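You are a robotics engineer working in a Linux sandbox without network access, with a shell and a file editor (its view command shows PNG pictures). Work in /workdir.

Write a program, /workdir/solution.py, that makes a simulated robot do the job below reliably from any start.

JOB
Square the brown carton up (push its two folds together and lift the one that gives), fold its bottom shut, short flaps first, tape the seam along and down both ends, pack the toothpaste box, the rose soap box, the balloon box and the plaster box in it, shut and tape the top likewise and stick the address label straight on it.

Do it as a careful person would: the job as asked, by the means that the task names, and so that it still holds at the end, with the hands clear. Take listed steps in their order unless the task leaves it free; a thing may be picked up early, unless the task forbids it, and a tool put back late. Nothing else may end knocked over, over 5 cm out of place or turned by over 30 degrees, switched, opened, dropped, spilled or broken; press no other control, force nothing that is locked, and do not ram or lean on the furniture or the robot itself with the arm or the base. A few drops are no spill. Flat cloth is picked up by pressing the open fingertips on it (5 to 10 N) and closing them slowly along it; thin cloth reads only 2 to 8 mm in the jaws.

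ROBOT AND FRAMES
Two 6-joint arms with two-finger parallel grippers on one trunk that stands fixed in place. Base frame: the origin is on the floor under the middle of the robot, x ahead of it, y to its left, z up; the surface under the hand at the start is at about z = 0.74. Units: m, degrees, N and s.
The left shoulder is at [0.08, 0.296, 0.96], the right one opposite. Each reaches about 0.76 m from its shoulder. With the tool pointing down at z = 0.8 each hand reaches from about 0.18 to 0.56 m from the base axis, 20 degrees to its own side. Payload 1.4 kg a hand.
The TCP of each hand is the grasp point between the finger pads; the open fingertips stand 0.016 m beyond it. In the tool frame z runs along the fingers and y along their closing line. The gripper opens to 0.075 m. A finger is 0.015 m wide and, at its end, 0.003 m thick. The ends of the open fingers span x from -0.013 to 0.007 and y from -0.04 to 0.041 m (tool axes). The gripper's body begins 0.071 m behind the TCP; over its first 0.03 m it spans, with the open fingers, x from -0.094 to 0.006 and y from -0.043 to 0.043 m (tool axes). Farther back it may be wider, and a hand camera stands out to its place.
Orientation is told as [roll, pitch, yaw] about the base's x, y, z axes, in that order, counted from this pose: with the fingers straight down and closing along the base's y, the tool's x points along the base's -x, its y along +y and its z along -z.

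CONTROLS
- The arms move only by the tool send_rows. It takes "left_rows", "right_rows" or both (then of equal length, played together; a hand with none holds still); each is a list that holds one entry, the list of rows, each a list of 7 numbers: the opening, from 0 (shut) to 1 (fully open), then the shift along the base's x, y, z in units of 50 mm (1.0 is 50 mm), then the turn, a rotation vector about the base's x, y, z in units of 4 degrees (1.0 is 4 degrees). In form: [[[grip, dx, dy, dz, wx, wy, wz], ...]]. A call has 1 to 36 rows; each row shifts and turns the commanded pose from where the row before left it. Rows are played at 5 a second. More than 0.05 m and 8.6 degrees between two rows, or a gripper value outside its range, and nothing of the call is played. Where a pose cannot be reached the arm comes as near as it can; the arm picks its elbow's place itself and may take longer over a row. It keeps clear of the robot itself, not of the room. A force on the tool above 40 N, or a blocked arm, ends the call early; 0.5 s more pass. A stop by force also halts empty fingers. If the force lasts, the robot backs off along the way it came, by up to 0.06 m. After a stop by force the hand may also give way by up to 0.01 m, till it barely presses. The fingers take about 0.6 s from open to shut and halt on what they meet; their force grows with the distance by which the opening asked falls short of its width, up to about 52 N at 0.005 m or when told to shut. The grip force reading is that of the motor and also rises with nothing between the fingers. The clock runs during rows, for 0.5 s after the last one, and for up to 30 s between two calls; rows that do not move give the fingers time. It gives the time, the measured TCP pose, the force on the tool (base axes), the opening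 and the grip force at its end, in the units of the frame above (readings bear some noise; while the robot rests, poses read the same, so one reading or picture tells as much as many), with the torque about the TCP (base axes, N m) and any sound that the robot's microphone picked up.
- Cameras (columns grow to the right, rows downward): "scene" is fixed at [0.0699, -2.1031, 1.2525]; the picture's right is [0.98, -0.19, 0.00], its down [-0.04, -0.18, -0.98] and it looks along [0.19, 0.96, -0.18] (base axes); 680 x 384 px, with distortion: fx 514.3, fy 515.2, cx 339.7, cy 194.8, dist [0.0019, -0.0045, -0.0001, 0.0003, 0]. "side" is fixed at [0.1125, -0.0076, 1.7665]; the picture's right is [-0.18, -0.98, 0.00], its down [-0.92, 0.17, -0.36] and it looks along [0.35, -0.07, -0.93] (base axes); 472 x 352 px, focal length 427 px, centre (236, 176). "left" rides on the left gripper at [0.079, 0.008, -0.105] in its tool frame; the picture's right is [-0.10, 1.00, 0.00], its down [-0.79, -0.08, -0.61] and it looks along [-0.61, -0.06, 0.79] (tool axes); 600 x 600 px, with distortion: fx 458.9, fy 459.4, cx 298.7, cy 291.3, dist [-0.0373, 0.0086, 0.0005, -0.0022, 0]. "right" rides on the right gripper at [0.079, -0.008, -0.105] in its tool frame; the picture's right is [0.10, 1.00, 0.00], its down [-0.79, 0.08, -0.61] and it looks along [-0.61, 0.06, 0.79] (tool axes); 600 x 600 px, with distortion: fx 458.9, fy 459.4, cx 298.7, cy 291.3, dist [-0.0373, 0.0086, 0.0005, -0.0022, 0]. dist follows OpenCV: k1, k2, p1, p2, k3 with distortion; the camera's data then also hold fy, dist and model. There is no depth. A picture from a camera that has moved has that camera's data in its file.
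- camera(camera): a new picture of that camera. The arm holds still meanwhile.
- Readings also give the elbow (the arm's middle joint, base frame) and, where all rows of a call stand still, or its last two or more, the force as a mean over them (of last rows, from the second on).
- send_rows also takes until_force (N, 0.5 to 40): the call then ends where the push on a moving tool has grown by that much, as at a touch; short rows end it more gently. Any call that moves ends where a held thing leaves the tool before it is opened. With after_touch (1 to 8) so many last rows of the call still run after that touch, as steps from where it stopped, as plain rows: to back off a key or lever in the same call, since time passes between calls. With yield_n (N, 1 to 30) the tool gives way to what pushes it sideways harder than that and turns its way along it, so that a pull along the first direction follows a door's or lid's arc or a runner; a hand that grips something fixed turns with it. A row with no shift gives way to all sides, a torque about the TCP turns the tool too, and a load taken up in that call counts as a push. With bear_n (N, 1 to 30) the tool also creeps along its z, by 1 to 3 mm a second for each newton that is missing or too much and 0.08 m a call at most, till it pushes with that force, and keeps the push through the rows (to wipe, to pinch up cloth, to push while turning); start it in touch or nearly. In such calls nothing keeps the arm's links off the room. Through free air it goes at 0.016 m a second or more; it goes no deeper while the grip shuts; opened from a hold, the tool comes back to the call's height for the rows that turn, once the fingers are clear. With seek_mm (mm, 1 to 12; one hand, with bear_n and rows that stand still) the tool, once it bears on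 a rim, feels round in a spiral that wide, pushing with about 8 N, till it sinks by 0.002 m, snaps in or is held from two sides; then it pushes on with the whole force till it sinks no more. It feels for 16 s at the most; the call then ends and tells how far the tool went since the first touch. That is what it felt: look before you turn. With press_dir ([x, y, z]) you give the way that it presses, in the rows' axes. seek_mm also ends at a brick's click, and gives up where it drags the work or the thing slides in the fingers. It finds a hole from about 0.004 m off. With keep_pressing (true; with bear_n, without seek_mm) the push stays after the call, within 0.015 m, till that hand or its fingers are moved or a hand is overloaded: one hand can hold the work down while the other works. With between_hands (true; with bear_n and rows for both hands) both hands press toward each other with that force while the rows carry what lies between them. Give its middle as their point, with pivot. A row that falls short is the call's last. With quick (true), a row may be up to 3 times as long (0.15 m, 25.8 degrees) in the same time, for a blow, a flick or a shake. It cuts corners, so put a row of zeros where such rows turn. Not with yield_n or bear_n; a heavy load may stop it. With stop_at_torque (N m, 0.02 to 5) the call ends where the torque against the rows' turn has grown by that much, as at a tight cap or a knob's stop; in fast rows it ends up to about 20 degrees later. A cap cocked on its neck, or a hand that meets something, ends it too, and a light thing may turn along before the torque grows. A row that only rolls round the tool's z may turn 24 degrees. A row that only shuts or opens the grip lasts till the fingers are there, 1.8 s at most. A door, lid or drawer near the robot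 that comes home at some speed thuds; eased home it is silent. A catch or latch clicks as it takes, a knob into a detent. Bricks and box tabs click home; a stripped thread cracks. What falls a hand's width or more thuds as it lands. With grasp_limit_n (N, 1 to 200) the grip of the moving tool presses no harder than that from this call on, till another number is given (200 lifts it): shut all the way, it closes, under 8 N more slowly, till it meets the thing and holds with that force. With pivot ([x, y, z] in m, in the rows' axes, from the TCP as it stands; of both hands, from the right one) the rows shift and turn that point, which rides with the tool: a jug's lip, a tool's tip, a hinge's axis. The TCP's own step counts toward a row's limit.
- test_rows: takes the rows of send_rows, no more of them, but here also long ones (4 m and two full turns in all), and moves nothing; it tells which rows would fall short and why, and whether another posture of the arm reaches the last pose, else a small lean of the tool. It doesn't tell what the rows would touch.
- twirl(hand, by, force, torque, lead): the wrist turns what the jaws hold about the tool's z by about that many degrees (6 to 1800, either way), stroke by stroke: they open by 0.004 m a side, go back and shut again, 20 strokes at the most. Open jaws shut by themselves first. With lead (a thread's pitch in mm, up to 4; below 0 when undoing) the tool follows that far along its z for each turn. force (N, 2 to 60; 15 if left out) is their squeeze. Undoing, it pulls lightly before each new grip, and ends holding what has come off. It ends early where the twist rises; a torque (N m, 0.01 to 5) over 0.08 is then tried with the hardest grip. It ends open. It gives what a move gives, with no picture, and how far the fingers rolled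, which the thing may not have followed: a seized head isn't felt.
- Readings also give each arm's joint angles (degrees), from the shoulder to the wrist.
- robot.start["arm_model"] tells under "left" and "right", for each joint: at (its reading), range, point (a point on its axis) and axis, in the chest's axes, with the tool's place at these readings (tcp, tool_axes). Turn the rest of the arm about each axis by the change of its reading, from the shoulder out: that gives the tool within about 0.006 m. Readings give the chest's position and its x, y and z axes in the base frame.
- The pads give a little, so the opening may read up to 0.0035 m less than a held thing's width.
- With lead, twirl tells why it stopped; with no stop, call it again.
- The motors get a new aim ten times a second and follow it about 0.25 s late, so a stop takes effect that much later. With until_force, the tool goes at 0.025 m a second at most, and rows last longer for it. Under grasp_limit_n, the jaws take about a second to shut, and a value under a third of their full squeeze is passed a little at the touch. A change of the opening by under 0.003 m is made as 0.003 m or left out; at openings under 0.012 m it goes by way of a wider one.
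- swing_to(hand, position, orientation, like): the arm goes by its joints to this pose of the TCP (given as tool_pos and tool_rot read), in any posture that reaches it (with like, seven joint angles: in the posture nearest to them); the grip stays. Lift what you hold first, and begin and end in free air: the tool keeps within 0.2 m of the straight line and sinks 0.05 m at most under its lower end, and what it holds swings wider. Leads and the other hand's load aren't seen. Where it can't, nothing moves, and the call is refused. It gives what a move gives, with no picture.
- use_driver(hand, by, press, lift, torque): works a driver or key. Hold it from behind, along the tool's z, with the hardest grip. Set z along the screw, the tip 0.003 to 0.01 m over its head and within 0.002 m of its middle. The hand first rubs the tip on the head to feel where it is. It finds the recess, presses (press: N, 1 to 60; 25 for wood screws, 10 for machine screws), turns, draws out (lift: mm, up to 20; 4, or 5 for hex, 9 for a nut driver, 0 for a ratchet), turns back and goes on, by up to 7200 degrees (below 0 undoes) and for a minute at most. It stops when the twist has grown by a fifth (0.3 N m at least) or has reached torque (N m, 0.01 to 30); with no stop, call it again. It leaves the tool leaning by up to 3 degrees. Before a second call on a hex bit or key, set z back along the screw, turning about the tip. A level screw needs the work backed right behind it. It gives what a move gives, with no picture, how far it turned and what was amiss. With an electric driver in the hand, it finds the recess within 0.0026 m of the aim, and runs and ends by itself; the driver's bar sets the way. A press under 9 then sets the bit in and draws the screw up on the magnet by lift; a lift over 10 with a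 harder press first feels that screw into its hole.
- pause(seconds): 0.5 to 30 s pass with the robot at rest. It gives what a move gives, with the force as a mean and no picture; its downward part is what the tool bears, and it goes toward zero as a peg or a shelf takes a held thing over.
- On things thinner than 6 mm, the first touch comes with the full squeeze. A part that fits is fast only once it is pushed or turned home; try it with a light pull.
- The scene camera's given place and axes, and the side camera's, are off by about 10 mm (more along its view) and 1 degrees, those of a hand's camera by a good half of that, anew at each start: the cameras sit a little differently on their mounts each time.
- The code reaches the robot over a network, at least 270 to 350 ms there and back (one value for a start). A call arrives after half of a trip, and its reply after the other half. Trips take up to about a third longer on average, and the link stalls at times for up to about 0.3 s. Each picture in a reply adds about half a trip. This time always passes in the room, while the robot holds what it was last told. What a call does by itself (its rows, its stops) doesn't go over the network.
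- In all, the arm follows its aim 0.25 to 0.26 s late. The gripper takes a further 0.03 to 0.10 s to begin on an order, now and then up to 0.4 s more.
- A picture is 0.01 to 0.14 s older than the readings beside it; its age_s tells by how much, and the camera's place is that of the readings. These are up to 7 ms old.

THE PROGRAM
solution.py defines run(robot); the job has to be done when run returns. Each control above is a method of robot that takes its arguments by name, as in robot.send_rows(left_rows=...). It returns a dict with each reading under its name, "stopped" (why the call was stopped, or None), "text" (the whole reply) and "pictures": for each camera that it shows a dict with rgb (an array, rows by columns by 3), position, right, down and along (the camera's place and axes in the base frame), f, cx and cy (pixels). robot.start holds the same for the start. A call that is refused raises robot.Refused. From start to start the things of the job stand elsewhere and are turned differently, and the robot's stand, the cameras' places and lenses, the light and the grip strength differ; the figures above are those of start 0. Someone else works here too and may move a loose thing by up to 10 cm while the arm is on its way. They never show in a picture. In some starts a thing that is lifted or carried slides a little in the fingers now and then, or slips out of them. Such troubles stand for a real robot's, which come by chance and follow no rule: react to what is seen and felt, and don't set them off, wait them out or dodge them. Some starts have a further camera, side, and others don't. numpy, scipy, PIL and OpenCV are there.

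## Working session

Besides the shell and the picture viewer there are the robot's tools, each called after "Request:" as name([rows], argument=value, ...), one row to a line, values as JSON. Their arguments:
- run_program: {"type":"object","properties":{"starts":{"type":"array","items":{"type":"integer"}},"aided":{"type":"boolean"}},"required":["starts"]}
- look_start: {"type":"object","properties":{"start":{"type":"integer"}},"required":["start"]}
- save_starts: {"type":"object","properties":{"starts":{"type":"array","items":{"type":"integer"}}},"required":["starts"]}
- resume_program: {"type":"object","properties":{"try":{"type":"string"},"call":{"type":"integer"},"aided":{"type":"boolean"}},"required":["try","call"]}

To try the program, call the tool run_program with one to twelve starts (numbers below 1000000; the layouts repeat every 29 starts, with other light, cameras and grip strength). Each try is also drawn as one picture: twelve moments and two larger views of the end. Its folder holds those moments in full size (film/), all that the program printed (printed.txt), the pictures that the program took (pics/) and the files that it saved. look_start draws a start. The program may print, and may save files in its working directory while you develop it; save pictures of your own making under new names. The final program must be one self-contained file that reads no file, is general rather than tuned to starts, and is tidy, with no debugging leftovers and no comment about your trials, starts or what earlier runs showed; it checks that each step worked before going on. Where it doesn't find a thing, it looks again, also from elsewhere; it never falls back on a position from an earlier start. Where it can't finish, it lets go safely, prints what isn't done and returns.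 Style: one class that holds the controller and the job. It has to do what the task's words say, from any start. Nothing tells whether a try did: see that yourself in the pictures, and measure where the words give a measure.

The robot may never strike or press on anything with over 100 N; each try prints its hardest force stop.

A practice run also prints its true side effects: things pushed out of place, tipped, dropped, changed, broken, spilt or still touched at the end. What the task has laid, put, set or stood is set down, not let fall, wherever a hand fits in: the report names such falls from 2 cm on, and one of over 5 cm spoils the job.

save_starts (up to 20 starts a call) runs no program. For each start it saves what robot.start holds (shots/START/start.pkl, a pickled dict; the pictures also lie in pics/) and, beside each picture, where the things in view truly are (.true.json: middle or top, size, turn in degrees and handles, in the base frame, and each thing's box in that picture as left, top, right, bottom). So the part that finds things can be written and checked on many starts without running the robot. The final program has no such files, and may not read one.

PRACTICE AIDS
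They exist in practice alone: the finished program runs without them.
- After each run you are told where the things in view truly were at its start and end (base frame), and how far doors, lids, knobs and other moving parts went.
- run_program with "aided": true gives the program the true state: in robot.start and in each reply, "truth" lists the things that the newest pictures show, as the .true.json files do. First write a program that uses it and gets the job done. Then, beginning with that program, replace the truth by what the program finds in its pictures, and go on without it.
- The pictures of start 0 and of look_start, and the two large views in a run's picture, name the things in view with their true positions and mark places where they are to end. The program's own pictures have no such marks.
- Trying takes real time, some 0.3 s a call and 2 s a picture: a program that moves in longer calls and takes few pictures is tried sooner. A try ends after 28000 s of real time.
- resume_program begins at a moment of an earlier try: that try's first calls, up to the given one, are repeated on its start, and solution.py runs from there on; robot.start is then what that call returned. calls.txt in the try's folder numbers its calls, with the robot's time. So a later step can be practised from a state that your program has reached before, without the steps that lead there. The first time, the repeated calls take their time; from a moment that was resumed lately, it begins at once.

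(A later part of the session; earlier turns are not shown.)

```bash
cd /workdir; cat src/p2*.py
```

```text
class Packer:
    def __init__(self, robot):
        self.robot, self.reading = robot, robot.start
        self.random = np.random.default_rng(0)
        self.errors, self.offsets = np.zeros(34), {h: np.zeros(6) for h in HANDS}
        self.bases, self.mounts = {h: np.eye(4) for h in HANDS}, {h: np.eye(4) for h in HANDS}
        self.held = {h: None for h in HANDS}
        self.opening = {h: min(1.0, self.width(h) / JAW) for h in HANDS}
        self.aim, self.sent, self.lens = {}, {}, {}
        self.places, self.sizes = {}, {name: size for name, (_, size) in BOXES.items()}
        self.carton = SimpleNamespace(lying=True, shear=87.7, upper=np.zeros(4), lower=np.zeros(4))
        self.table = SimpleNamespace(near=0.15, far=0.8, right=-0.75, left=0.75)
        self.furniture = [block(pose((0, 0, 0.8)), (0.3, 0.8, 0.18)), block(pose((0, 0, 1.2)), (0.16, 0.12, 0.8))]
        self.gun_home = self.parking = self.squaring = self.bench = self.landing = self.packing = self.finishing = None
        self.packed, self.labelled = {}, False
        for h in HANDS:
            self.rebase(h)

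    # ---------------------------------------------------------------- kinematics

    def joints(self, h, T):
        """The joint angles for a tool pose; the elbow's is less than 14 where the pose is too far away."""
        T = inverse(self.bases[h]) @ T
        side, x, z = HANDS[h], T[:3, 0], T[:3, 2]
        wrist = T[:3, 3] - 0.1664 * z - 0.044 * x - SHOULDERS[h]
        out = level(bearing(wrist))
        pitch = wrap(bearing((z[2], z @ out)) - 90) + 90
        r, up = wrist @ out - 0.02 - 0.074 * sin(pitch), wrist[2] - 0.074 * cos(pitch)
        bend = np.degrees(np.arccos(np.clip((r * r + up * up - 0.264 ** 2 - 0.2522 ** 2) / (2 * 0.264 * 0.2522), -1, 1)))
        shoulder = bearing((up, r)) - bearing((0.264 + 0.2522 * cos(bend), 0.2522 * sin(bend)))
        x0 = cos(pitch) * out - sin(pitch) * Z
        return np.array([-side * bearing(out), shoulder, bend + 13.76, pitch - shoulder - bend - 13.76,
                         90 + side * np.degrees(np.arcsin(np.clip(z @ cross(Z, out), -1, 1))),
                         -side * bearing((x @ x0, z @ cross(x0, x)))])

    @staticmethod
    def nominal(h, q):
        """Tool pose, points on the six joint axes and those axes, for joint angles q, as the robot reckons them."""
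        side, out = HANDS[h], level(-HANDS[h] * q[0])
        across, link = cross(Z, out), lambda a: sin(a) * out + cos(a) * Z
        shoulder = SHOULDERS[h] + 0.02 * out
        elbow = shoulder + 0.264 * link(q[1])
        forearm = elbow + 0.2522 * link(q[1] + q[2] - 13.76)
        ahead, x0 = link(q[1] + q[2] + q[3]), link(q[1] + q[2] + q[3] + 90)
        wrist = forearm + 0.074 * ahead
        z = sin(q[4]) * ahead - side * cos(q[4]) * across
        x = cos(q[5]) * x0 - side * sin(q[5]) * cross(z, x0)
        return (pose(wrist + 0.1664 * z + 0.044 * x, np.column_stack([x, cross(z, x), z])),
                np.array([SHOULDERS[h], shoulder, elbow, forearm, wrist, wrist]),
                np.array([-side * Z, across, across, across, -side * x0, -side * z]))

    def chain(self, h, q):
        """The same for the arm as it is truly mounted."""
        (T, points, axes), B = self.nominal(h, q), self.bases[h]
        return B @ T, apply(B, points), axes @ B[:3, :3].T

    def limits(self, h):
        low, high = JOINT_RANGE.T + self.offsets[h]
        return np.maximum(low, (-999, -999, 26, -999, -999, -999)), high

    def margin(self, h, *poses):
        """The least distance of any joint from its limits in these poses; negative where one is out of reach."""
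        (low, high), q = self.limits(h), np.array([self.joints(h, T) for T in poses])
        return min((q - low).min(), (high - q).min())

    def reachable(self, h, T):
        """The joint angles for T, or for the nearest pose that the arm can take; the place counts most."""
        q, (low, high) = self.joints(h, T), self.limits(h)
        if min((q - low).min(), (high - q).min()) >= 1.5:
            return q

        def miss(angles):
            shift, spin = step(self.chain(h, angles)[0], T)
            return np.r_[1500 * shift, spin]
        return least_squares(miss, np.clip(q, low + 1.6, high - 1.6), bounds=(low + 1.5, high - 1.5), max_nfev=25).x

    def weights(self, h, q):
        """The torques that the arm's own weight and that of its load put on the joints."""
        T, points, axes = self.chain(h, q)
        torque = lambda at, weight: cross(axes, at - points)[:, 2] * -weight
        own = torque(apply(T, (-0.035, 0, -0.11)), 7.8)
        for k, weight in ((1, 14.7), (2, 9.8), (3, 3.9)):
            own += torque((points[k] + points[k + 1]) / 2, weight) * (np.arange(6) <= k)
        held = self.held[h]
        return own, torque(apply(T @ held.pose, (0.02, 0, 0)), held.weight) if held else np.zeros(6)

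    def motors(self, h):
        return np.delete(self.reading[h + '_joint angles'], 2)

    def tool(self, h):
        """Where the tool truly is: the motors' readings, corrected for their offsets and for the sag of the links."""
        q = self.motors(h) + self.offsets[h]
        return self.chain(h, q + LINK_SAG * sum(self.weights(h, q)))[0]

    def command(self, h, T):
        """The pose to ask of the robot for the tool to come to rest at T."""
        q = self.reachable(h, T)
        own, load = self.weights(h, q)
        q = q - self.offsets[h] - LINK_SAG * (own + load) - np.degrees(load / MOTOR_STIFFNESS)
        return self.nominal(h, np.clip(q, *(JOINT_RANGE + (0.5, -0.5)).T))[0]

    def pushing(self, h, K, T, force=(0, 0, 0), at=TIP * Z):
        """The aim under which the soft arm rests at T while it pushes with this force, both given in the frame K."""
        q = self.reachable(h, K @ T)
        T, points, axes = self.chain(h, q)
        torques = cross(axes, apply(T, at) - points) @ K[:3, :3] @ force
        return self.chain(h, q + np.degrees(torques / MOTOR_STIFFNESS))[0]

    def body(self, h, q, opening=None):
        """Balls (x, y, z, radius) that fill the fingers (the first ten), the hand, the arm and the camera (the last five)."""
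        finger = FINGER_BALLS + (0, JAW / 2 * (self.opening[h] if opening is None else opening), 0, 0)
        T, (_, shoulder, elbow, forearm, wrist, _), axes = self.chain(h, q)
        knee = elbow + 0.06 * cross(unit(forearm - elbow), axes[1])
        return np.vstack([moved(T, np.stack([finger, finger * (1, -1, 1, 1)], 1).reshape(-1, 4)), moved(T, PALM_BALLS),
                          balls_at([wrist + 0.06 * HANDS[h] * axes[4], forearm, elbow], (0.036, 0.04, 0.048)),
                          balls_at(np.linspace(knee, forearm, 7)[1:-1], 0.032),
                          balls_at(np.linspace(shoulder, elbow, 6)[1:-1], 0.042), moved(T, CAMERA_BALLS)])

    def bulk(self, h, q=None, opening=None):
        """The balls of an arm and of what it holds, by default as it stands."""
        q = self.joints(h, self.tool(h)) if q is None else q
        balls, held = self.body(h, q, opening), self.held[h]
        return np.vstack([balls, moved(self.chain(h, q)[0] @ held.pose, held.balls)]) if held else balls

    @staticmethod
    def elbow_room(h, balls):
        """How much nearer a hand may come to its own upper arm and shoulder."""
        arm = np.vstack([balls[30:34], balls_at([SHOULDERS[h], SHOULDERS[h] - 0.05 * Z], 0.05)])
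        return gap(np.vstack([balls[:23], balls[34:]]), arm) - 0.018

    # ---------------------------------------------------------------- motion

    @staticmethod
    def other(h):
        return 'left' if h == 'right' else 'right'

    def fingertip(self, h):
        return apply(self.tool(h), TIP * Z)

    def force(self, h):
        return np.array(self.reading[h + '_force'])

    def width(self, h):
        return self.reading[h + '_gripper_width']

    def rebase(self, h):
        """Takes the place where a free hand has come to rest for its aim."""
        self.aim[h] = self.tool(h)
        self.sent[h] = self.command(h, self.aim[h])

    def play(self, paths, **options):
        """Sends lists of (aim, opening), one list a hand. Returns False where they end at a touch that was asked for."""
        sent, rows = {h: self.sent[h] for h in paths}, []
        for goals in zip(*paths.values()):
            ends = {h: self.command(h, T) for h, (T, _) in zip(paths, goals)}
            steps = {h: step(sent[h], ends[h]) for h in paths}
            n = int(max(max(length(shift) / 0.049, length(spin) / 8.5) for shift, spin in steps.values())) + 1
            rows += n * [{h: [float(v) for v in (opening, *(steps[h][0] / n / 0.05), *(steps[h][1] / n / 4))]
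                          for h, (_, opening) in zip(paths, goals)}]
            sent = ends
        for first in range(0, len(rows), 36):
            self.reading = self.robot.send_rows(**{h + '_rows': [[row[h] for row in rows[first:first + 36]]] for h in paths},
                                                **options)
            stopped = self.reading['stopped']
            if stopped or 'out of reach' in self.reading['text']:
                for h in HANDS if stopped else paths:
                    self.aim[h], self.sent[h] = self.tool(h), self.nominal(h, self.motors(h))[0]
                self.opening.update({h: rows[first][h][0] for h in paths})
                if stopped and 'as much as was asked' in stopped:
                    return False
                raise RuntimeError(stopped or 'an arm cannot get there')
        for h, path in paths.items():
            (self.aim[h], self.opening[h]), self.sent[h] = path[-1], sent[h]
        return True

    def move(self, left=None, right=None, speed=0.03, spin=7, **options):
        """Moves along straight lines, by at most `speed` and `spin` a row.

        A hand's goal is a pose, a (pose, opening), or a list of such, which the hands pass together.
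        """
        goals = {h: g if isinstance(g, list) else [g] for h, g in zip(HANDS, (left, right)) if g is not None}
        paths = {h: [(self.aim[h], self.opening[h])] for h in goals}
        for i in range(max(map(len, goals.values()))):
            leg = {}
            for h, way in goals.items():
                goal, (start, opening) = way[min(i, len(way) - 1)], paths[h][-1]
                leg[h] = (start, *goal) if isinstance(goal, tuple) else (start, goal, opening)
            n = int(max(length(d) / limit for A, B, _ in leg.values() for d, limit in zip(step(A, B), (speed, spin))) + 0.999) or 1
            for h, (A, B, opening) in leg.items():
                paths[h] += [(blend(A, B, k / n), opening) for k in range(1, n + 1)]
        return self.play({h: path[1:] for h, path in paths.items()}, **options)

    def go(self, h, goal, **options):
        return self.move(**{h: goal}, **options)

    def wait(self, seconds):
        self.reading = self.robot.pause(seconds=seconds)

    def set_jaws(self, h, opening, **options):
        self.play({h: [(self.aim[h], opening)] * 2}, **options)

    def grip(self, h, width, force):
        """Shuts the jaws. Returns whether there is something of about this width between them."""
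        self.set_jaws(h, 0, grasp_limit_n=force)
        return max(0.45 * width, 0.85 * width - 0.003) < self.width(h) < max(1.05 * width + 0.004, 0.015)

    def feel(self, h, T, force):
        """Moves toward T till something stops the hand. Returns how far from T that is."""
        for _ in range(5):
            before = self.fingertip(h)
            if self.go(h, T, speed=0.004, until_force=force) or length(self.fingertip(h) - before) < 0.002:
                break
        return length(step(self.tool(h), T)[0])

    def roominess(self, h, blocks, opening=None):
        """A function of an arm's joint angles: how far it then is from the blocks and from the other arm."""
        others = self.bulk(self.other(h))

        def room(q):
            balls = self.bulk(h, q, opening)
            return min(clearance(balls, blocks), gap(balls, others) - 0.01, (balls[:, 2] - balls[:, 3]).min() - TABLE,
                       2 * self.elbow_room(h, balls))
        return room

    def route(self, h, start, goal, room):
        """Joint angles that lead from start to goal through free air, or None."""
        ends, (low, high) = [(q, room(q) - 0.002) for q in (start, goal)], self.limits(h)
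        span = lambda a, b: length((a - b) * (1, 1, 0.8, 0.5, 0.5, 0.25))
        free = lambda q: room(q) >= min(0.025, *(had + 0.001 * span(q, end) for end, had in ends))
        clear = lambda a, b: all(map(free, self.random.permutation(np.linspace(a, b, int(span(a, b) / 2) + 3)[1:-1])))
        if clear(start, goal):
            return [start, goal]
        trees, found = ([[start]], [[goal]]), []
        for attempt in range(900):
            q = start + (goal - start) * self.random.uniform(-0.1, 1.1) + self.random.normal(0, 8 + attempt / 12, 6)
            q = np.clip(q, low + 4, high - 4)
            if free(q):
                ways = [next((way + [q] for way in sorted(tree, key=lambda way: span(way[-1], q))[:3] if clear(way[-1], q)), None)
                        for tree in trees]
                if all(ways):
                    found.append(ways[0] + ways[1][-2::-1])
                for tree, way in zip(trees, ways):
                    tree += [way] if way else []
            if found and attempt + 20 * len(found) > 70:
                return min(found, key=lambda way: sum(map(span, way, way[1:])))

    def travel(self, h, T, opening=None, blocks=None):
        """Takes a hand to a pose round whatever is in its way."""
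        opening = self.opening[h] if opening is None else opening
        blocks = self.obstacles() if blocks is None else blocks
        start, goal = self.reachable(h, self.aim[h]), self.reachable(h, T)
        way = self.route(h, start, goal, self.roominess(h, blocks, max(opening, self.opening[h])))
        if way is None:
            raise RuntimeError(f'no free way for the {h} hand')
        path, pace = [], 0.7 if self.held[h] else 1
        for a, b in zip(way, way[1:]):
            poses = [self.chain(h, q)[0] for q in np.linspace(a, b, 11)]
            n = max(length(d) / limit for A, B in zip(poses, poses[1:]) for d, limit in zip(step(A, B), (0.0044, 0.8)))
            path += [(self.chain(h, q)[0], opening) for q in [*np.linspace(a, b, int(n / pace) + 2)[1:], b]]
        self.play({h: path})

    def retire(self, *hands):
        for h in hands:
            if not close_to(self.aim[h], self.chain(h, REST)[0], 0.02, 5):
                self.travel(h, self.chain(h, REST)[0])

    def bring(self, **goals):
        """Takes hands to their (pose, opening) while neither is at work; one that has no goal, or is in the way, retires first."""
        for h, (T, opening) in goals.items():
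            if len(goals) == 1 or gap(self.bulk(h, self.reachable(h, T), opening), self.bulk(self.other(h))) < 0.05:
                self.retire(self.other(h))
        for h, (T, opening) in goals.items():
            self.travel(h, T, opening)

    def ease(self, h, poses, blocks, opening=None):
        """How well an arm can take these poses: its least room, or its joints' least margin at a millimetre a degree."""
        least = self.margin(h, *poses) / 1000
        for T in poses:
            if least > -0.03:
                balls = self.body(h, self.joints(h, T), opening)
                least = min(least, clearance(balls, blocks), (balls[4:, 2] - balls[4:, 3]).min() - TABLE, self.elbow_room(h, balls))
        return least
```

```bash
cd /workdir; cat src/p3*.py
```

```text
    # ---------------------------------------------------------------- the things

    def carton_frame(self, T=None, form=None):
        """The frame in the middle of the carton's walls."""
        T, form = self.places['carton'] if T is None else T, form or self.carton
        if form.lying:
            return T @ pose((0.0035 + 0.085 * cos(form.shear)) * Z) @ turn(Y, -90)
        return T @ pose((0.0525 if form.lower.any() else 0.136) * Z)

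    def parts(self, name, T=None, form=None):
        """The (colour, blocks) of a thing that stands on the table at T."""
        T, form = self.places[name] if T is None else T, form or self.carton
        if name == 'carton':
            parts = {'brown': carton_blocks(self.carton_frame(T, form), form.shear, form.upper, form.lower)}
        elif name == 'label':
            parts = {'white': [block(T, LABEL, FEEDER_TOP * Z)], 'black': [block(T, (0.118, 0.12, 0.074), (0.0265, 0, 0.037))]}
        elif name == 'tape gun':
            parts = {'orange': disc(T, 0.0533, 0.051, ROLL),
                     'blue': [block(T, (0.128, 0.019, 0.03), HANDLE)] + disc(T, 0.0367, 0.002, ROLL + 0.0245 * Z)}
        else:
            parts = {BOXES[name][0]: [block(T, self.sizes[name], self.sizes[name][2] / 2 * Z)]}
        return [(colour, np.array(blocks)) for colour, blocks in parts.items()]

    def solid(self, name, T=None, form=None):
        """All blocks of a thing, with the gun's nose, whose colours are of no use."""
        T = self.places[name] if T is None else T
        nose = [block(T @ pose((0.112, -0.024, 0.029)) @ turn(Z, -38), (0.1, 0.036, 0.056))] if name == 'tape gun' else []
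        return np.array([B for _, blocks in self.parts(name, T, form) for B in blocks] + nose)

    def obstacles(self, *skipped):
        return np.concatenate([self.furniture] + [self.solid(name) for name in self.places if name not in skipped])

    # ---------------------------------------------------------------- seeing

    def snap(self, h):
        """A new picture from a hand's camera."""
        view = develop(self.robot.camera(camera=h)['pictures'][h])
        read = pose(self.reading[h + '_tool_pos'],
                    Rotation.from_euler('xyz', self.reading[h + '_tool_rot'], degrees=True).as_matrix() * (-1, 1, -1))
        if h not in self.lens:
            self.lens[h] = SimpleNamespace(mount=inverse(read) @ view.camera, f=view.f, centre=view.centre, dist=view.dist)
        view.hand, view.tool = h, self.tool(h)
        view.angles = self.joints(h, view.tool) - self.offsets[h]
        view.camera = view.tool @ self.lens[h].mount @ self.mounts[h]
        balls = np.vstack([self.body(k, self.joints(k, self.tool(k)))[:-5 if k == h else None] for k in HANDS])
        arms = covered(view, np.array([block(pose(ball[:3], view.tool[:3, :3]), 3 * [2 * ball[3] + 0.008]) for ball in balls]))
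        view.masks.update(robot=view.masks['dark'] & arms, black=view.masks['dark'] & ~arms)
        return view

    def search(self, views, name, form, places):
        """That of the places (x, y, yaw) at which the views show a thing best."""
        x, y, c, s, scores = places[:, :1], places[:, 1:2], cos(places[:, 2:]), sin(places[:, 2:]), []
        for colour, blocks in self.parts(name, pose(TABLE * Z), form):
            a, b, z = self.random.permutation(spots(blocks, 0.04, 0.8))[:60 if name == 'carton' else 24].T
            chunks = np.array_split(np.stack([x + c * a - s * b, y + s * a + c * b, z + 0 * x], -1), len(places) // 9000 + 1)
            scores.append(sum(np.concatenate([evidence(view, colour, chunk).mean(1) for chunk in chunks]) for view in views))
        return places[np.argmax(np.min(scores, 0) + 0.3 * np.sum(scores, 0))]

    def guess(self, views, name, near=None, form=None):
        """The rough place of a thing: anywhere on the table, or near a place."""
        if near is None:
            table, yaws = self.table, {'carton': range(-60, 61, 15), 'label': range(-75, 76, 25), 'tape gun': range(0, 360, 20)}
            places = grid(np.arange(table.near, table.far, 0.02), np.arange(table.right, table.left, 0.02),
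                          yaws.get(name, range(-90, 90, 30)))
        else:
            shifts = np.arange(-0.12, 0.121, 0.015)
            places = (*near[:2, 3], bearing(near[:, 0])) + grid(shifts, shifts, range(-30, 31, 10))
        shifts = np.arange(-0.016, 0.017, 0.004)
        places = self.search(views, name, form, places) + grid(shifts, shifts, range(-18, 19, 3))
        return on_table(*self.search(views, name, form, places))

    def calibrate(self, views, names, radii):
        """Fits the offsets of the joints, the mounts of arms and cameras and the places of things to the views."""
        def unpack(x):
            arms, things = list(zip(HANDS, x[:34].reshape(2, 17))), zip(names, x[34:].reshape(-1, 3))
            return ({h: a[:6] for h, a in arms}, {h: pose(a[6:9], spun(a[9:12])) for h, a in arms},
                    {h: pose(a[12:15]) @ turn(X, a[15], SHOULDERS[h]) @ turn(Y, a[16], SHOULDERS[h]) for h, a in arms},
                    {name: self.places[name] @ pose((*t[:2], 0)) @ turn(Z, t[2]) for name, t in things})

        def model(x):
            offsets, mounts, bases, places = unpack(x)
            return ([bases[v.hand] @ self.nominal(v.hand, v.angles + offsets[v.hand])[0] @ self.lens[v.hand].mount @ mounts[v.hand]
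                     for v in views], [(colour, places[name] @ blocks) for name in names for colour, blocks in shapes[name]])
        shapes = {name: self.parts(name, np.eye(4)) for name in names}
        x, doubt, agreeing = fit(views, model, 2 * ARM_ERRORS + len(names) * [0.05, 0.05, 15], radii, self.errors)
        for view, camera in zip(views, model(x)[0]):
            view.camera = camera
        self.errors, (self.offsets, self.mounts, self.bases, places) = x[:34], unpack(x)
        self.places.update(places)
        return doubt, agreeing

    def likeness(self, views, name, T=None, form=None):
        """How well a thing explains the views: the share of the spots in and around its outline that are as they should be."""
        shape, colours = self.solid(name, T, form), [colour for colour, _ in self.parts(name, T, form)]
        others, right, wrong = swollen(self.obstacles(name)[2:], 0.01), 0, 0
        top = np.array([block(on_table(self.table.near + 0.35, -0.1, 0), (0.7, 1.2, 0.001))])
        for view in views:
            meets = lambda blocks, rays=RAYS: hidden(rays, inverse(view.camera) @ blocks)
            rays = RAYS[meets(swollen(shape, 0.04))]
            if len(rays):
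                shows = lambda colour: sample(view.masks[colour], project(view, rays)[None])[0] > 0.5
                own = np.any([shows(colour) for colour in colours], 0)
                right += (own & meets(shape, rays)).sum()
                wrong += (shows('green') & meets(shape, rays)).sum()
                wrong += (own & meets(top, rays) & ~meets(np.concatenate([swollen(shape, 0.002), others]), rays)).sum()
        return (right + 3) / (right + wrong + 3)

    def refine(self, views, name, T, form):
        """Fits a thing near T to the views. Returns how many matches agree (none unless it is sure), its place and its form."""
        def unpack(x):
            shaped = changed(form, shear=form.shear + x[3], upper=form.upper + x[4:]) if len(x) > 3 else form
            return T @ pose((*x[:2], 0)) @ turn(Z, x[2]), shaped
        cameras, spread = np.array([view.camera for view in views]), [0.02, 0.02, 10]
        if name == 'carton' and form.shear < 80:
            spread += [8] + 4 * [0.1 if form.upper.min() > 80 else 8]
        x, doubt, agreeing = fit(views, lambda x: (cameras, self.parts(name, *unpack(x))), spread, (24, 16, 10, 6, 4, 3))
        share = self.likeness(views, name, *unpack(x))
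        self.note(name, unpack(x)[0], doubt, agreeing, share)
        sure = agreeing >= 15 and doubt[:2].max() < 0.002 and doubt[2] < 2.5 and share > (0.94 if name == 'carton' else 0.7)
        return agreeing * sure, *unpack(x)

    def note(self, *a):
        pass

    def in_sight(self, h, q, points, others):
        """The share of the points that a hand's camera shows at joint angles q, past the balls of the arms."""
        lens = self.lens[h]
        camera = self.chain(h, q)[0] @ lens.mount
        balls = moved(inverse(camera), np.vstack([self.bulk(h, q, 1 if not self.held[h] else None), others]))
        balls = balls[balls[:, 2] > 0.03]
        rays = apply(inverse(camera), points)
        along = np.clip(rays @ balls[:, :3].T / length(rays)[:, None] ** 2, 0, 1)
        free = (length(along[..., None] * rays[:, None] - balls[:, :3]) > 1.1 * balls[:, 3]).all(1)
        return (free & (np.abs(project(lens, rays) - lens.centre) < 0.95 * lens.centre).all(1)).mean()

    def look(self, h, points, earlier=(), slope=(35, 85)):
        """Takes a hand to where it sees the points, from another side than the earlier views, and takes a picture."""
        middle, size = points.mean(0), length(points - points.mean(0)).max()
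        points, now, others = self.random.permutation(points)[:40], self.joints(h, self.aim[h]), self.bulk(self.other(h))
        room, ranked = self.roominess(h, self.obstacles(), 1), []
        for _ in range(4000):
            around, down, roll, nod, far = self.random.uniform((0, slope[0], 0, 0, 0.17 + size), (360, slope[1], 360, 22, 0.3 + 1.4 * size))
            sight = cos(down) * level(around) - sin(down) * Z
            T = aimed(middle - far * sight, sight, x=level(roll)) @ turn(X, -nod) @ inverse(self.lens[h].mount)
            if self.margin(h, T) > 6 and room(q := self.joints(h, T)) > 0.03:
                alike = max([0] + [sight @ unit(middle - view.camera[:3, 3]) - 0.6 for view in earlier])
                ranked.append((self.in_sight(h, q, points, others) - alike - 0.5 * far - 0.001 * length(q - now), T))
                if len(ranked) == 60:
                    break
        if ranked:
            self.travel(h, max(ranked, key=lambda entry: entry[0])[1], None if self.held[h] else 1)
        return self.snap(h)

    def find(self, name, *hands, least=1):
        """Looks for a thing, first where it was, then from other sides and all over the table."""
        views = []
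        for attempt in range(6):
            h, last = hands[attempt % len(hands)], self.places.get(name)
            if last is not None and attempt < least + 2:
                views.append(self.look(h, spots(self.solid(name), 0.04, 1 + 0.5 * (attempt >= least)), views))
            else:
                x, y = self.random.uniform((0.35, 0.1), (0.55, 0.45)) * (1, HANDS[h])
                views.append(self.look(h, spots([block(on_table(x, y, 0), (0.3, 0.3, 0.01))], 0.06), views))
            forms = [self.carton] + (self.other_forms() if name == 'carton' and attempt >= least else [])
            if len(views) >= least and any(self.spot(views, name, last is None or attempt >= least + 2, form) for form in forms):
                return self.places[name]
        raise RuntimeError(f'the {name} is not to be seen')

    def spot(self, views, name, anywhere=False, form=None):
        """Whether the views show a thing surely, near its last place or anywhere; notes where."""
        form = form or self.carton
        if name in BOXES and 'tape gun' in self.places:
            views = [without(view, self.solid('tape gun')) for view in views]
        found = (0,) if anywhere else self.refine(views, name, self.places[name], form)
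        if not found[0] or name in BOXES:
            T = self.guess(views, name, None if anywhere else self.places[name], form)
            found = max([found] + [self.refine(views, name, T @ turn(Z, a), form) for a in range(0, 180 if name in BOXES else 1, 45)],
                        key=lambda entry: entry[0])
        if found[0]:
            _, T, self.carton = found
            self.places[name] = T @ turn(Z, 180 * (name in BOXES and T[:, 0] @ self.places.get(name, T)[:, 0] < 0))
        return found[0] > 0

    def other_forms(self):
        """What else may have become of the carton."""
        form = self.carton
        if not form.lower.any() and form.upper.max() < 25:
            return [changed(form, lying=lying, shear=shear, upper=np.zeros(4))
                    for lying, shear in ((True, 0), (False, 0), (True, 87.7), (True, 25), (True, 45), (True, 65))]
        return [changed(form, upper=np.array([far, short, near, short], float))
                for short in (85, 60, 0) for far, near in ((53, 53), (0, 0), (30, 0), (25, 25), (90, 90))]

    def still_there(self, views, name):
        """Whether the views agree with the place where a thing was last found."""
        share, expected, form = self.likeness(views, name), self.places[name], self.carton
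        agreeing, T, _ = self.refine(views, name, expected, form)
        self.note('confirm', name, share, agreeing, step(expected, T))
        return close_to(expected, T, 0.012, 6) if agreeing else share > (0.9 if name == 'carton' else 0.7)

    def confirm(self, name, *hands):
        """Makes sure, from where the hands stand, that a thing has not been moved since it was found."""
        if not self.still_there([self.snap(h) for h in hands], name):
            raise RuntimeError(f'the {name} has been moved')

    def gauge(self, h, *views):
        """Finds how a thing sits in a hand, from that hand's picture and any others."""
        views, held, tool = [self.snap(h), *views], self.held[h], self.tool(h)
        cameras, shape = np.array([view.camera for view in views]), self.parts(held.name, np.eye(4))
        seated = lambda x: pose(x[:3], spun(x[3:])) @ held.pose
        x, doubt, agreeing = fit(views, lambda x: (cameras, [(colour, tool @ seated(x) @ blocks) for colour, blocks in shape]),
                                 (0.008, 0.003, 0.006, 1.5, 5, 1.5), (40, 20, 10, 5, 3))
        self.note('gauge', x, doubt, agreeing)
        if agreeing >= 15:
            held.pose = seated(x)

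    def chart(self, views):
        """Finds the table's edges and what stands along its back."""
        xs, ys = np.arange(0.12, 1.0, 0.01), np.arange(-0.9, 0.9, 0.01)
        grid = np.stack(np.broadcast_arrays(xs[:, None], ys, TABLE), -1)
        seen = lambda colour: sum(sample(v.masks[colour], project(v, apply(inverse(v.camera), grid))) for v in views)
        green, white = seen('green'), seen('white')
        top = cv2.morphologyEx(np.uint8((green > 0.9) & (green > 0.5 * white)), cv2.MORPH_OPEN, np.ones((5, 5)))
        rows, columns = np.nonzero(top.sum(1) > 15)[0], np.nonzero(top.sum(0) > 12)[0]
        if not len(rows) or not len(columns):
            raise RuntimeError('the table is not to be seen')
        standing = cv2.morphologyEx(np.uint8((white > 0.9) & (green < 0.5)), cv2.MORPH_OPEN, np.ones((3, 3)))
        feet = []
        for band in np.array_split(np.arange(columns[0], columns[-1]), 13):
            behind = [x for x, row in zip(xs, standing[:, band]) if row.any() and x > xs[rows[0]] + 0.3]
            if 'label' in self.places and np.abs(ys[band] - self.places['label'][1, 3]).min() < 0.1:
                behind = [x for x in behind if x > self.places['label'][0, 3] + 0.1]
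            feet.append((min(behind + [0.95]), ys[band].mean(), 0.01 * len(band) + 0.01))
        self.table = SimpleNamespace(near=xs[rows[0]], far=min(0.8, max(x for x, _, _ in feet)), right=ys[columns[0]], left=ys[columns[-1]])
        return [block(pose((x, y, TABLE)) @ turn(Y, 15), (0.2, width, 0.29), (0.1, 0, 0.145)) for x, y, width in feet]

    def survey(self):
        """Overlooks the table, learns the errors of arms and cameras from that, and finds all things."""
        unknown = np.array(self.furniture + [block(on_table(0.5, 0, 0), (0.8, 1.8, 0.1), 0.05 * Z),
                                             block(on_table(0.6, 0, 0) @ turn(Y, 20), (0.3, 1.0, 0.3), (0.15, 0, 0.15))])
        views, hands = [], sorted(HANDS, key=lambda h: HANDS[h] * self.aim[h][1, 3])
        for q, h in itertools.product(SURVEY, hands):
            self.travel(h, self.chain(h, np.array(q, float))[0], 1, unknown)
            views.append(self.snap(h))
        self.places['carton'] = self.guess(views, 'carton')
        self.calibrate(views, ['carton'], (60, 40, 25, 15, 8))
        self.chart(views)
        self.places.update({name: self.guess(views, name) for name in ('tape gun', 'label')})
        self.calibrate(views, list(self.places), (20, 12, 8))
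        names = ['tape gun', 'label', *BOXES]
        for name in names:
            if not self.spot(views, name, anywhere=True):
                self.places.pop(name, None)
        doubt, agreeing = self.calibrate(views, list(self.places), (6, 4, 3))
        self.note('calibration', doubt, agreeing)
        if agreeing < 300:
            raise RuntimeError('the flat carton is not to be seen')
        self.furniture += self.chart(views)
        for h in HANDS:
            self.rebase(h)
        for name in names:
            if name not in self.places:
                self.find(name, *sorted(HANDS, reverse=name in ('tape gun', 'plaster box')))
        self.views = views
```

```bash
cd /workdir; cat src/p4*.py src/p5*.py
```

```text
    # ---------------------------------------------------------------- taking and putting

    def take(self, name, plan, width, force, weight):
        """Grips a thing and lifts it. plan() gives the hand, its pose in the thing's frame and its opening."""
        for _ in range(6):
            h, H, opening = plan()
            expected = self.places[name]
            self.bring(**{h: (raised(expected @ H, 0.06), opening)})
            view = self.snap(h)
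            if not (self.spot([view], name) if name in BOXES else self.still_there([view], name)):
                self.find(name, h, self.other(h))
            elif close_to(expected, self.places[name], 0.012, 8):
                T, balls = self.places[name] @ H, balls_at(spots(self.solid(name, np.eye(4)), 0.03, 0.9), 0.004)
                self.go(h, raised(T, 0.04))
                if self.feel(h, T, 10) < 0.008 and self.grip(h, width, force):
                    self.held[h] = SimpleNamespace(name=name, pose=inverse(self.tool(h)) @ self.places.pop(name),
                                                   width=self.width(h), weight=weight, balls=balls, origin=T @ inverse(H))
                    self.go(h, raised(T, 0.06), speed=0.015)
                    self.check_hold(h)
                    return h
                self.set_jaws(h, opening)
                self.go(h, raised(T, 0.06))
        raise RuntimeError(f'the {name} cannot be gripped')

    def holds(self, h):
        return self.held[h] is not None and self.width(h) > 0.6 * self.held[h].width

    def check_hold(self, h):
        if not self.holds(h):
            raise RuntimeError(f'the {self.held[h].name} has slipped out')

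    def put(self, h, T, above=0.06, into=None):
        """Sets what a hand holds down at T, coming straight from above, and lets go of it."""
        held = self.held[h]
        goal = T @ inverse(held.pose)
        self.bring(**{h: (raised(goal, above), 0)})
        self.check_hold(h)
        if into:
            self.confirm(into, h)
        way = [raised(goal, z) for z in np.linspace(above, 0.02, 5)]
        self.go(h, way[1:], speed=0.015)
        trim = pose(step(self.tool(h), raised(goal, 0.02))[0] * (0.7, 0.7, 1))
        self.feel(h, trim @ raised(goal, -0.002), 5)
        self.places[held.name], self.held[h] = T, None
        self.set_jaws(h, min(1.0, (held.width + 0.011) / JAW))
        self.go(h, way[::-1], speed=0.02)

    def box_grips(self, name):
        """Poses of a hand across a box's width, in the box's frame, upright ones first."""
        tip = max(0.007, self.sizes[name][2] - 0.019) * Z
        return [turn(Z, way) @ pose(tip + off * X) @ turn(Y, lean) @ tip_at((0, 0, 0), -Z, x=X)
                for lean in sorted(range(-30, 46, 5), key=abs) for off in (0, -0.018, 0.018) for way in (0, 180)]

    def box_opening(self, name):
        return min(1.0, (self.sizes[name][1] + 0.022) / JAW)

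    def pick_ease(self, h, name, H, opening, T=None):
        T = (self.places[name] if T is None else T) @ H
        return self.ease(h, [T, raised(T, 0.05)], self.obstacles(name), opening)

    def take_box(self, name, plan):
        return self.take(name, plan, self.sizes[name][1], 9, 0.5)

    @staticmethod
    def gun_grip(kind):
        """The hand on the gun's handle: for 'carrying' with its camera behind, for 'taping' turned the other way round."""
        tip = (-0.052, HANDLE[1], 0.006)
        return tip_at(tip, -Z, x=X) if kind == 'taping' else tip_at(tip, sin(30) * X - cos(30) * Z, x=-X)

    def take_gun(self, kind):
        """Takes the gun; where it lies the wrong way round for that grip, it is first turned with the other one."""
        ease = {k: self.pick_ease('right', 'tape gun', self.gun_grip(k), 0.65) for k in ('carrying', 'taping')}
        best = max(ease, key=ease.get)
        if ease[kind] < 0.001 and best != kind:
            self.take_gun(best)
            self.put('right', self.parking)
        self.find('tape gun', 'right', 'left')
        self.take('tape gun', lambda: ('right', self.gun_grip(kind), 0.65), 0.022, 200, 4.7)

    # ---------------------------------------------------------------- making room

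    def choose_places(self):
        """Chooses where the carton is to lie for squaring, to stand for taping and to stand for packing."""
        near, fixed = self.table.near, self.obstacles('carton', 'tape gun', *BOXES)
        self.gun_home, self.bench = self.places['tape gun'], on_table(max(0.46, near + 0.11), -0.11, 10)
        self.packing = on_table(max(0.4, near + 0.075), -0.03, 0)

        def for_squaring(T):
            hands = self.squaring_hands(T)
            return min(0.02, clearance(balls_at(spots(self.solid('carton', T), 0.05), 0), fixed),
                       *(self.ease(h, poses, fixed, 0) for h, poses in hands.items())) - 0.05 * abs(T[0, 3] - 0.45) - 0.02 * abs(T[1, 3] + 0.05)
        self.squaring = max((on_table(x, y, 0) for x, y in grid(max(0.41, near + 0.09) + np.arange(0, 0.05, 0.02),
                                                                np.arange(-0.15, 0, 0.02))), key=for_squaring)
        self.landing = max((self.packing @ on_table(*place) @ pose(-TABLE * Z) for place in
                            grid((0, 0.02, 0.04), (0, -0.03, -0.06), (0, 5, 10, 15, 20))),
                           key=lambda T: min(0.015, *(self.ease(h, poses, fixed, 1) for h, poses in self.landing_hands(T).items()))
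                           - 0.0001 * bearing(T[:, 0]) - 0.02 * length(T[:3, 3] - self.packing[:3, 3]))
        shut = SimpleNamespace(lying=False, shear=0, upper=np.full(4, 90), lower=np.full(4, 90))
        gun = np.vstack([balls_at(spots(self.solid('tape gun'), 0.03), 0),
                         self.body('right', self.reachable('right', self.gun_home @ self.gun_grip('carrying')), 0.65)])
        self.finishing = max((pose((x, y, 0)) @ self.bench for y, x in grid((0, 0.04, 0.08, 0.12), (0, -0.03))),
                             key=lambda T: min(0.035, clearance(gun, self.parts('carton', T, shut)[0][1])))

    def reserved(self):
        """Balls that fill the room which the carton and the hands will need close to the table."""
        flat = [blend(self.places['carton'], self.squaring, k) for k in (0, 0.5, 1)]
        floors = [block(T, (0.27, 0.41, 0.002)) for T in flat] + [block(self.squaring, (0.27, 0.26, 0.002), -0.05 * Y)]
        floors += [block(T, (0.2, 0.27, 0.002)) for T in (self.bench, self.packing, self.landing, self.finishing)]
        arms = [self.body(h, self.reachable(h, T), 0.9 * (k == 1 and h == 'left'))
                for k, hands in enumerate((self.squaring_hands(self.squaring), self.landing_hands(self.landing)))
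                for h, poses in hands.items() for T in poses]
        balls = np.vstack([balls_at(spots(floors, 0.03) + 0.01 * Z, 0), *arms])
        return balls[balls[:, 2] - balls[:, 3] < TABLE + 0.09]

    def support(self, points):
        """How far the points stay from the table's edges."""
        table = self.table
        return min((points[:, 0] - table.near).min(), (points[:, 1] - table.right).min(), (table.left - points[:, 1]).min())

    def free_places(self, name, places, balls, blocks):
        """The places for a thing, with the room that it has there, best first."""
        shape = self.solid(name, np.eye(4))
        points = spots(shape, 0.04)
        feet = points[points[:, 0] > -0.01] if name == 'tape gun' else 0.8 * points
        for T in (on_table(*place) for place in places):
            room = self.support(apply(T, feet)) + 0.005
            if room > 0 and (room := min(room, clearance(balls, T @ shape))) > 0:
                yield min(room, clearance(balls_at(apply(T, points), 0), blocks)), T

    def make_room(self):
        """Moves the gun and any box that is in the way of the work aside."""
        if self.bench is None:
            self.choose_places()
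        reserved, fixed = self.reserved(), self.obstacles('carton', 'tape gun', *BOXES)
        grips = [self.gun_grip(kind) for kind in ('carrying', 'taping')]
        places = [place for place in grid(np.arange(0.3, 0.66, 0.02), np.arange(-0.62, -0.3, 0.02), range(40, 111, 10))
                  if self.margin('right', *(raised(on_table(*place) @ H, z) for H in grips for z in (0, 0.05))) > 3]
        rated = [(min(room, 0.03, 1.5 * self.ease('right', [T @ H for H in grips], fixed, 0.65)), T)
                 for room, T in self.free_places('tape gun', places, reserved, fixed)]
        if not rated:
            raise RuntimeError('there is no room to lay the tape gun aside')
        self.parking = max(rated, key=lambda entry: entry[0])[1]
        hands = [self.body('right', self.reachable('right', T), 0.65) for T in (self.parking @ grips[0], self.parking @ grips[1])]
        reserved = np.vstack([reserved, *hands, balls_at(spots(self.solid('tape gun', self.parking), 0.03), 0.005)])
        for name in BOXES:
            if clearance(reserved, self.solid(name)) < 0.01:
                self.stow(name, reserved)
        if not close_to(self.places['tape gun'], self.parking, 0.02, 8):
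            self.take_gun('carrying')
            self.put('right', self.parking)

    def stow(self, name, reserved):
        """Sets a box down outside the reserved room, where it is easily taken again."""
        chosen = SimpleNamespace()

        def plan():
            start, opening, others = self.places[name], self.box_opening(name), self.obstacles(name)
            h = 'right' if name == 'plaster box' else 'left'
            grips = sorted(self.box_grips(name), key=lambda H: -min(0.008, self.pick_ease(h, name, H, opening)))[:6]
            places = grid(np.arange(0.25, 0.7, 0.025), HANDS[h] * np.arange(0.1, 0.65, 0.025), range(0, 180, 30))
            options = sorted(((min(room, 0.03) - 0.02 * length(T[:3, 3] - start[:3, 3]), T)
                              for room, T in self.free_places(name, places, reserved, others) if room > 0.008), key=lambda e: -e[0])
            rated = [(min(0.012, self.ease(h, [T @ H, raised(T @ H, 0.05)], others, opening)) + 0.3 * room - 0.0003 * rank, H, T)
                     for room, P in options[:200] for T in (P, P @ turn(Z, 180)) for rank, H in enumerate(grips)]
            if not rated:
                raise RuntimeError(f'there is no room to set the {name} aside')
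            _, H, chosen.place = max(rated, key=lambda entry: entry[0])
            return h, H, opening
        self.put(self.take_box(name, plan), chosen.place)

    # ---------------------------------------------------------------- squaring the carton up

    def see_carton(self):
        return self.find('carton', 'right', 'left', least=2)

    def slide_flat(self):
        """Slides the flat carton to its place, with both hands pressing on the flaps that point to the robot."""
        for _ in range(4):
            start = self.see_carton()
            if close_to(start, self.squaring, 0.018, 5):
                return
            way, blocks = [blend(start, self.squaring, k) for k in np.linspace(0, 1, 5)], self.obstacles('carton')
            hands = {h: max((pose((-0.075, HANDS[h] * y, 0.008)) @ turn(Z, yaw) @ turn(X, -HANDS[h] * roll) @ turn(Y, -pitch)
                             @ DOWN @ pose(-TIP * Z) for y, yaw, roll, pitch in grid((0.12, 0.08), (0, -25, 25), (0, 15, -15), (0, 15, 30))),
                            key=lambda H: min(0.015, self.ease(h, [T @ H for T in way[::2]], blocks, 0))) for h in HANDS}
            drag = step(start, self.squaring)[0]
            drag = 2.5 * drag / max(length(drag), 0.03)
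            at = lambda h, T, force=0 * Z: self.pushing(h, np.eye(4), T @ hands[h], force)
            self.bring(**{h: (raised(at(h, start), 0.05), 0) for h in HANDS})
            for h in HANDS:
                self.feel(h, raised(at(h, start), -0.01), 4)
                hands[h] = raised(hands[h], self.tool(h)[2, 3] - (start @ hands[h])[2, 3])
            self.move(**{h: [at(h, start, -6 * Z)] + [at(h, T, drag - 6 * Z) for T in way] + [at(h, way[-1], -6 * Z)] for h in HANDS},
                      speed=0.01, spin=3)
            self.move(**{h: raised(at(h, way[-1]), 0.06) for h in HANDS})
            self.places['carton'] = self.squaring
        raise RuntimeError('the flat carton does not slide')

    @staticmethod
    def at_fold(h, angle, slid=0.0, lift=0.0):
        """A shut hand at its fold when the short walls have risen by an angle; the frame is under the lower long wall."""
        if h == 'left':
            y, z, roll = 0.123 - (lift - 0.003) * cos(angle) / sin(angle) * (lift > 0), lift, -np.interp(angle, (72, 85, 108), (20, 32, 48))
        else:
            lean, depth = np.interp(angle, (0, 85, 108), (12, 18, 42)), np.interp(angle, (0, 45, 108, 150), (0.008, 0.015, 0.015, 0.004))
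            y = -0.123 - 0.17 * cos(angle) - 0.0035 * sin(angle) - depth * sin(lean)
            z, roll = 0.002 + 0.17 * sin(angle) - depth * cos(lean), 14 - lean
        return pose((-0.01, y - slid, z)) @ turn(X, roll) @ turn(Y, -15) @ DOWN @ pose(-TIP * Z)

    @staticmethod
    def slide_for(O):
        """How far the carton is to slide to the right while it opens, to come within easy reach of the right hand."""
        return max(0.05, O[1, 3] + 0.145)

    def squaring_hands(self, T):
        O = T @ pose(0.085 * Y)
        return {'left': [pose(0.012 * Y) @ O @ self.at_fold('left', 2), O @ self.at_fold('left', 108, self.slide_for(O), 0.03)],
                'right': [pose(-0.012 * Y) @ O @ self.at_fold('right', 2), O @ self.at_fold('right', 141, self.slide_for(O))]}

    def open_tube(self, strength, hold=5):
        """Pushes the folds together, lifts the right one and holds it far past square for a while, since the card springs back."""
        O, begin = self.places['carton'] @ pose(0.085 * sin(self.carton.shear) * Y), max(2.0, 90 - self.carton.shear)
        slide, floor = self.slide_for(O), {'left': 0.0, 'right': 0.002}

        def at(h, angle, push=0.0, down=0.0, slid=0.0, lift=0.0, off=0.0):
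            T = pose((0, HANDS[h] * off, floor[h])) @ self.at_fold(h, angle, slid * slide, lift)
            return self.pushing(h, O, T, (0, -HANDS[h] * push, -down))

        def rise(*angles):
            pushes = np.interp(angles, (11, 16, 22, 30, 45, 72), (strength, 0.8 * strength, 14, 10, 6, 3))
            self.move([at('left', begin, push, 3 + push / 5) for push in pushes],
                      [at('right', a, push, 0.4 * push * sin(a)) for a, push in zip(angles, pushes)], speed=0.008, spin=3)
        self.bring(**{h: (raised(at(h, begin, off=0.015), 0.06), 0) for h in HANDS})
        self.confirm('carton', *HANDS)
        self.move(**{h: raised(at(h, begin, off=0.015), 0.015) for h in HANDS})
        for h in HANDS if begin < 8 else ['left']:
            self.feel(h, raised(at(h, begin, off=0.015), -0.014), 5)
            floor[h] += self.fingertip(h)[2] - TABLE
        self.move([at('left', begin, 0, 4, off=0.005), at('left', begin, 8, 8)],
                  [at('right', begin, off=0.005), at('right', begin, 8 * cos(begin))], speed=0.008)
        self.note('at', 'closed in')
        rise(begin)
        self.note('at', 'squeezed')
        rise(*[a for a in (6, 11, 16, 22, 30, 40) if a > begin] or [begin])
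        self.note('at', 'rise', 'right wall')
        if begin < 40 and length(self.fingertip('left') - self.fingertip('right')) > 0.404:
            self.move(right=[at('right', a, 4) for a in (20, 6, begin)], speed=0.01)
            self.move(**{h: [at(h, begin, off=0.015), raised(at(h, begin, off=0.015), 0.06)] for h in HANDS})
            return
        rise(50, 60, 72)
        self.move(left=at('left', 72, 2, lift=0.03), speed=0.005)
        stages = ((75, 0.35), (85, 0.7), (95, 0.93), (108, 1))
        self.move([at('left', a, 2, 0, slid, 0.03) for a, slid in stages], [at('right', a, 2, 1, slid) for a, slid in stages],
                  speed=0.008, spin=3)
        away = at('left', 108, slid=1, lift=0.03)
        self.move(left=[pose(apply(O, (0, 0.055, 0.04)) - O[:3, 3]) @ away, pose(apply(O, (0, 0.13, 0.13)) - O[:3, 3]) @ away])
        self.move(right=[at('right', a, 0, 2, 1) for a in (120, 132, 141)], speed=0.008, spin=3)
        self.wait(hold)
        self.note('at', 'over', 'right wall')
        self.move(right=[at('right', a, slid=1) for a in (120, 100, 80, 65)], speed=0.01)
        self.move(right=raised(at('right', 65, slid=1, off=0.02), 0.06))
        self.places['carton'], self.carton.shear = O @ pose(-slide * Y), 0.0

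    def square_up(self):
        for strength in (26, 30, 33):
            if self.carton.shear > 80:
                self.slide_flat()
            self.open_tube(strength)
            self.see_carton()
            if self.carton.shear < 25:
                return
        raise RuntimeError('the carton does not open')

    def stand_up(self):
        """Takes the lying carton by its upper flap and tips it on end, drawing its far edge along the table."""
        start = self.see_carton()
        if not self.carton.lying:
            return
        shear, edge, blocks = self.carton.shear, start @ pose(0.135 * X), self.obstacles('carton')

        def way(goal, y):
            poses = []
            for angle in (-1, 0, 5, 10, 20, 30, 40, 50, 60, 70, 80, 90):
                E, pitch = blend(edge, goal @ pose(-0.088 * X), np.clip((angle - 5) / 45, 0, 1)), max(24, angle + 8)
                hinge = apply(turn(Y, max(angle, 0)), (-0.186, y - 0.085 * sin(shear), 0.004 + 0.17 * cos(shear)))
                along = cos(pitch) * X - sin(pitch) * Z
                tip = hinge - (0.06 * along if angle > 0 else (0.06 - 0.042 * angle) * X)
                poses.append(E @ tip_at(tip, cos(60) * along - sin(60) * Y, y=cross(along, Y)))
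            return poses
        goals = [self.bench @ pose((x, y, 0)) for x, y in grid((0, -0.02, -0.04), (0, 0.03)) if self.bench[0, 3] + x > self.table.near + 0.095]
        goal, y = max(itertools.product(goals, (0.03, 0.05)), key=lambda option: min(0.008, self.ease('left', way(*option), blocks, 0.6))
                      - 0.03 * length(option[0][:3, 3] - self.bench[:3, 3]))
        poses = way(goal, y)
        self.bring(left=(poses[0], 0.6))
        self.confirm('carton', 'left')
        self.move(poses[1], speed=0.015)
        if not self.grip('left', 0.0035, 15):
            raise RuntimeError('the flap of the lying carton was missed')
        self.move(poses[2:], speed=0.015, spin=5)
        self.note('at', 'stood', 'flap', 'inside')
        self.set_jaws('left', 0.4)
        self.move(raised(poses[-1] @ pose(-0.05 * Z), 0.025))
        self.places['carton'], self.carton.lying = goal, False

    def flap(self, k, angle, radius, off=0.0):
        """For an upper flap, in the carton's frame: a point at a radius, `off` its outer face; its direction; that face's normal."""
        out, (half, high) = level(90 * k), ((0.0865, 0.051), (0.1215, 0.047))[k % 2]
        along, normal = cos(angle) * Z - sin(angle) * out, cos(angle) * out + sin(angle) * Z
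        return half * out + high * Z + radius * along + off * normal, along, normal

    def shift(self, goal, distance=0.012, angle=3):
        """Draws the standing carton to a place, unless it stands there."""
        for _ in range(4):
            start = self.see_carton()
            if close_to(start, goal, distance, angle):
                return
            way = [self.carton_frame(blend(start, goal, k)) for k in (0, 0.33, 0.67, 1)]
            if self.draw_by_top(way) if self.carton.upper[2] > 30 else self.draw_by_flap(way):
                self.places['carton'] = goal
        raise RuntimeError('the carton cannot be put in its place')

    def draw_by_flap(self, way):
        (tip, along, _), blocks = self.flap(2, self.carton.upper[2], 0.05), self.obstacles('carton')
        options = [(h, tip_at(tip + (0.085 * sin(self.carton.shear) + 0.02 * HANDS[h]) * Y,
                              -cos(lean) * along - HANDS[h] * sin(lean) * Y, x=HANDS[h] * Y))
                   for h in ('right', 'left') for lean in (30, 40, 20, 50)]
        h, H = max(options, key=lambda option: min(0.008, self.ease(option[0], [K @ option[1] for K in way], blocks, 0.7)))
        self.bring(**{h: (way[0] @ H @ pose(-0.06 * Z), 0.7)})
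        self.confirm('carton', h)
        self.go(h, way[0] @ H, speed=0.015)
        gripped = self.grip(h, 0.0035, 15)
        if gripped:
            self.go(h, [K @ H for K in way[1:]], speed=0.012, spin=3)
        self.set_jaws(h, 0.6)
        self.go(h, self.aim[h] @ pose(-0.06 * Z))
        return gripped

    def draw_by_top(self, way):
        options = [(h, tip_at(TOP * Z, -cos(lean) * Z - HANDS[h] * sin(lean) * Y, x=HANDS[h] * Y)) for h in HANDS for lean in (25, 35)]
        h, H = max(options, key=lambda option: min(8, self.margin(option[0], *(raised(K @ option[1], z) for K in way for z in (0, 0.05)))))
        drag = step(way[0], way[-1])[0]
        drag = 4 * drag / max(length(drag), 0.03)
        at = lambda K, force: self.pushing(h, np.eye(4), K @ H, force)
        self.bring(**{h: (raised(way[0] @ H, 0.08), 0.93)})
        self.confirm('carton', h)
        self.go(h, [raised(way[0] @ H, 0.01), at(way[0], -14 * Z)], speed=0.01)
        self.go(h, [at(K, drag - 14 * Z) for K in way] + [at(way[-1], -14 * Z)], speed=0.01, spin=3)
        self.go(h, [way[-1] @ H, raised(way[-1] @ H, 0.08)], speed=0.015)
        return True
```

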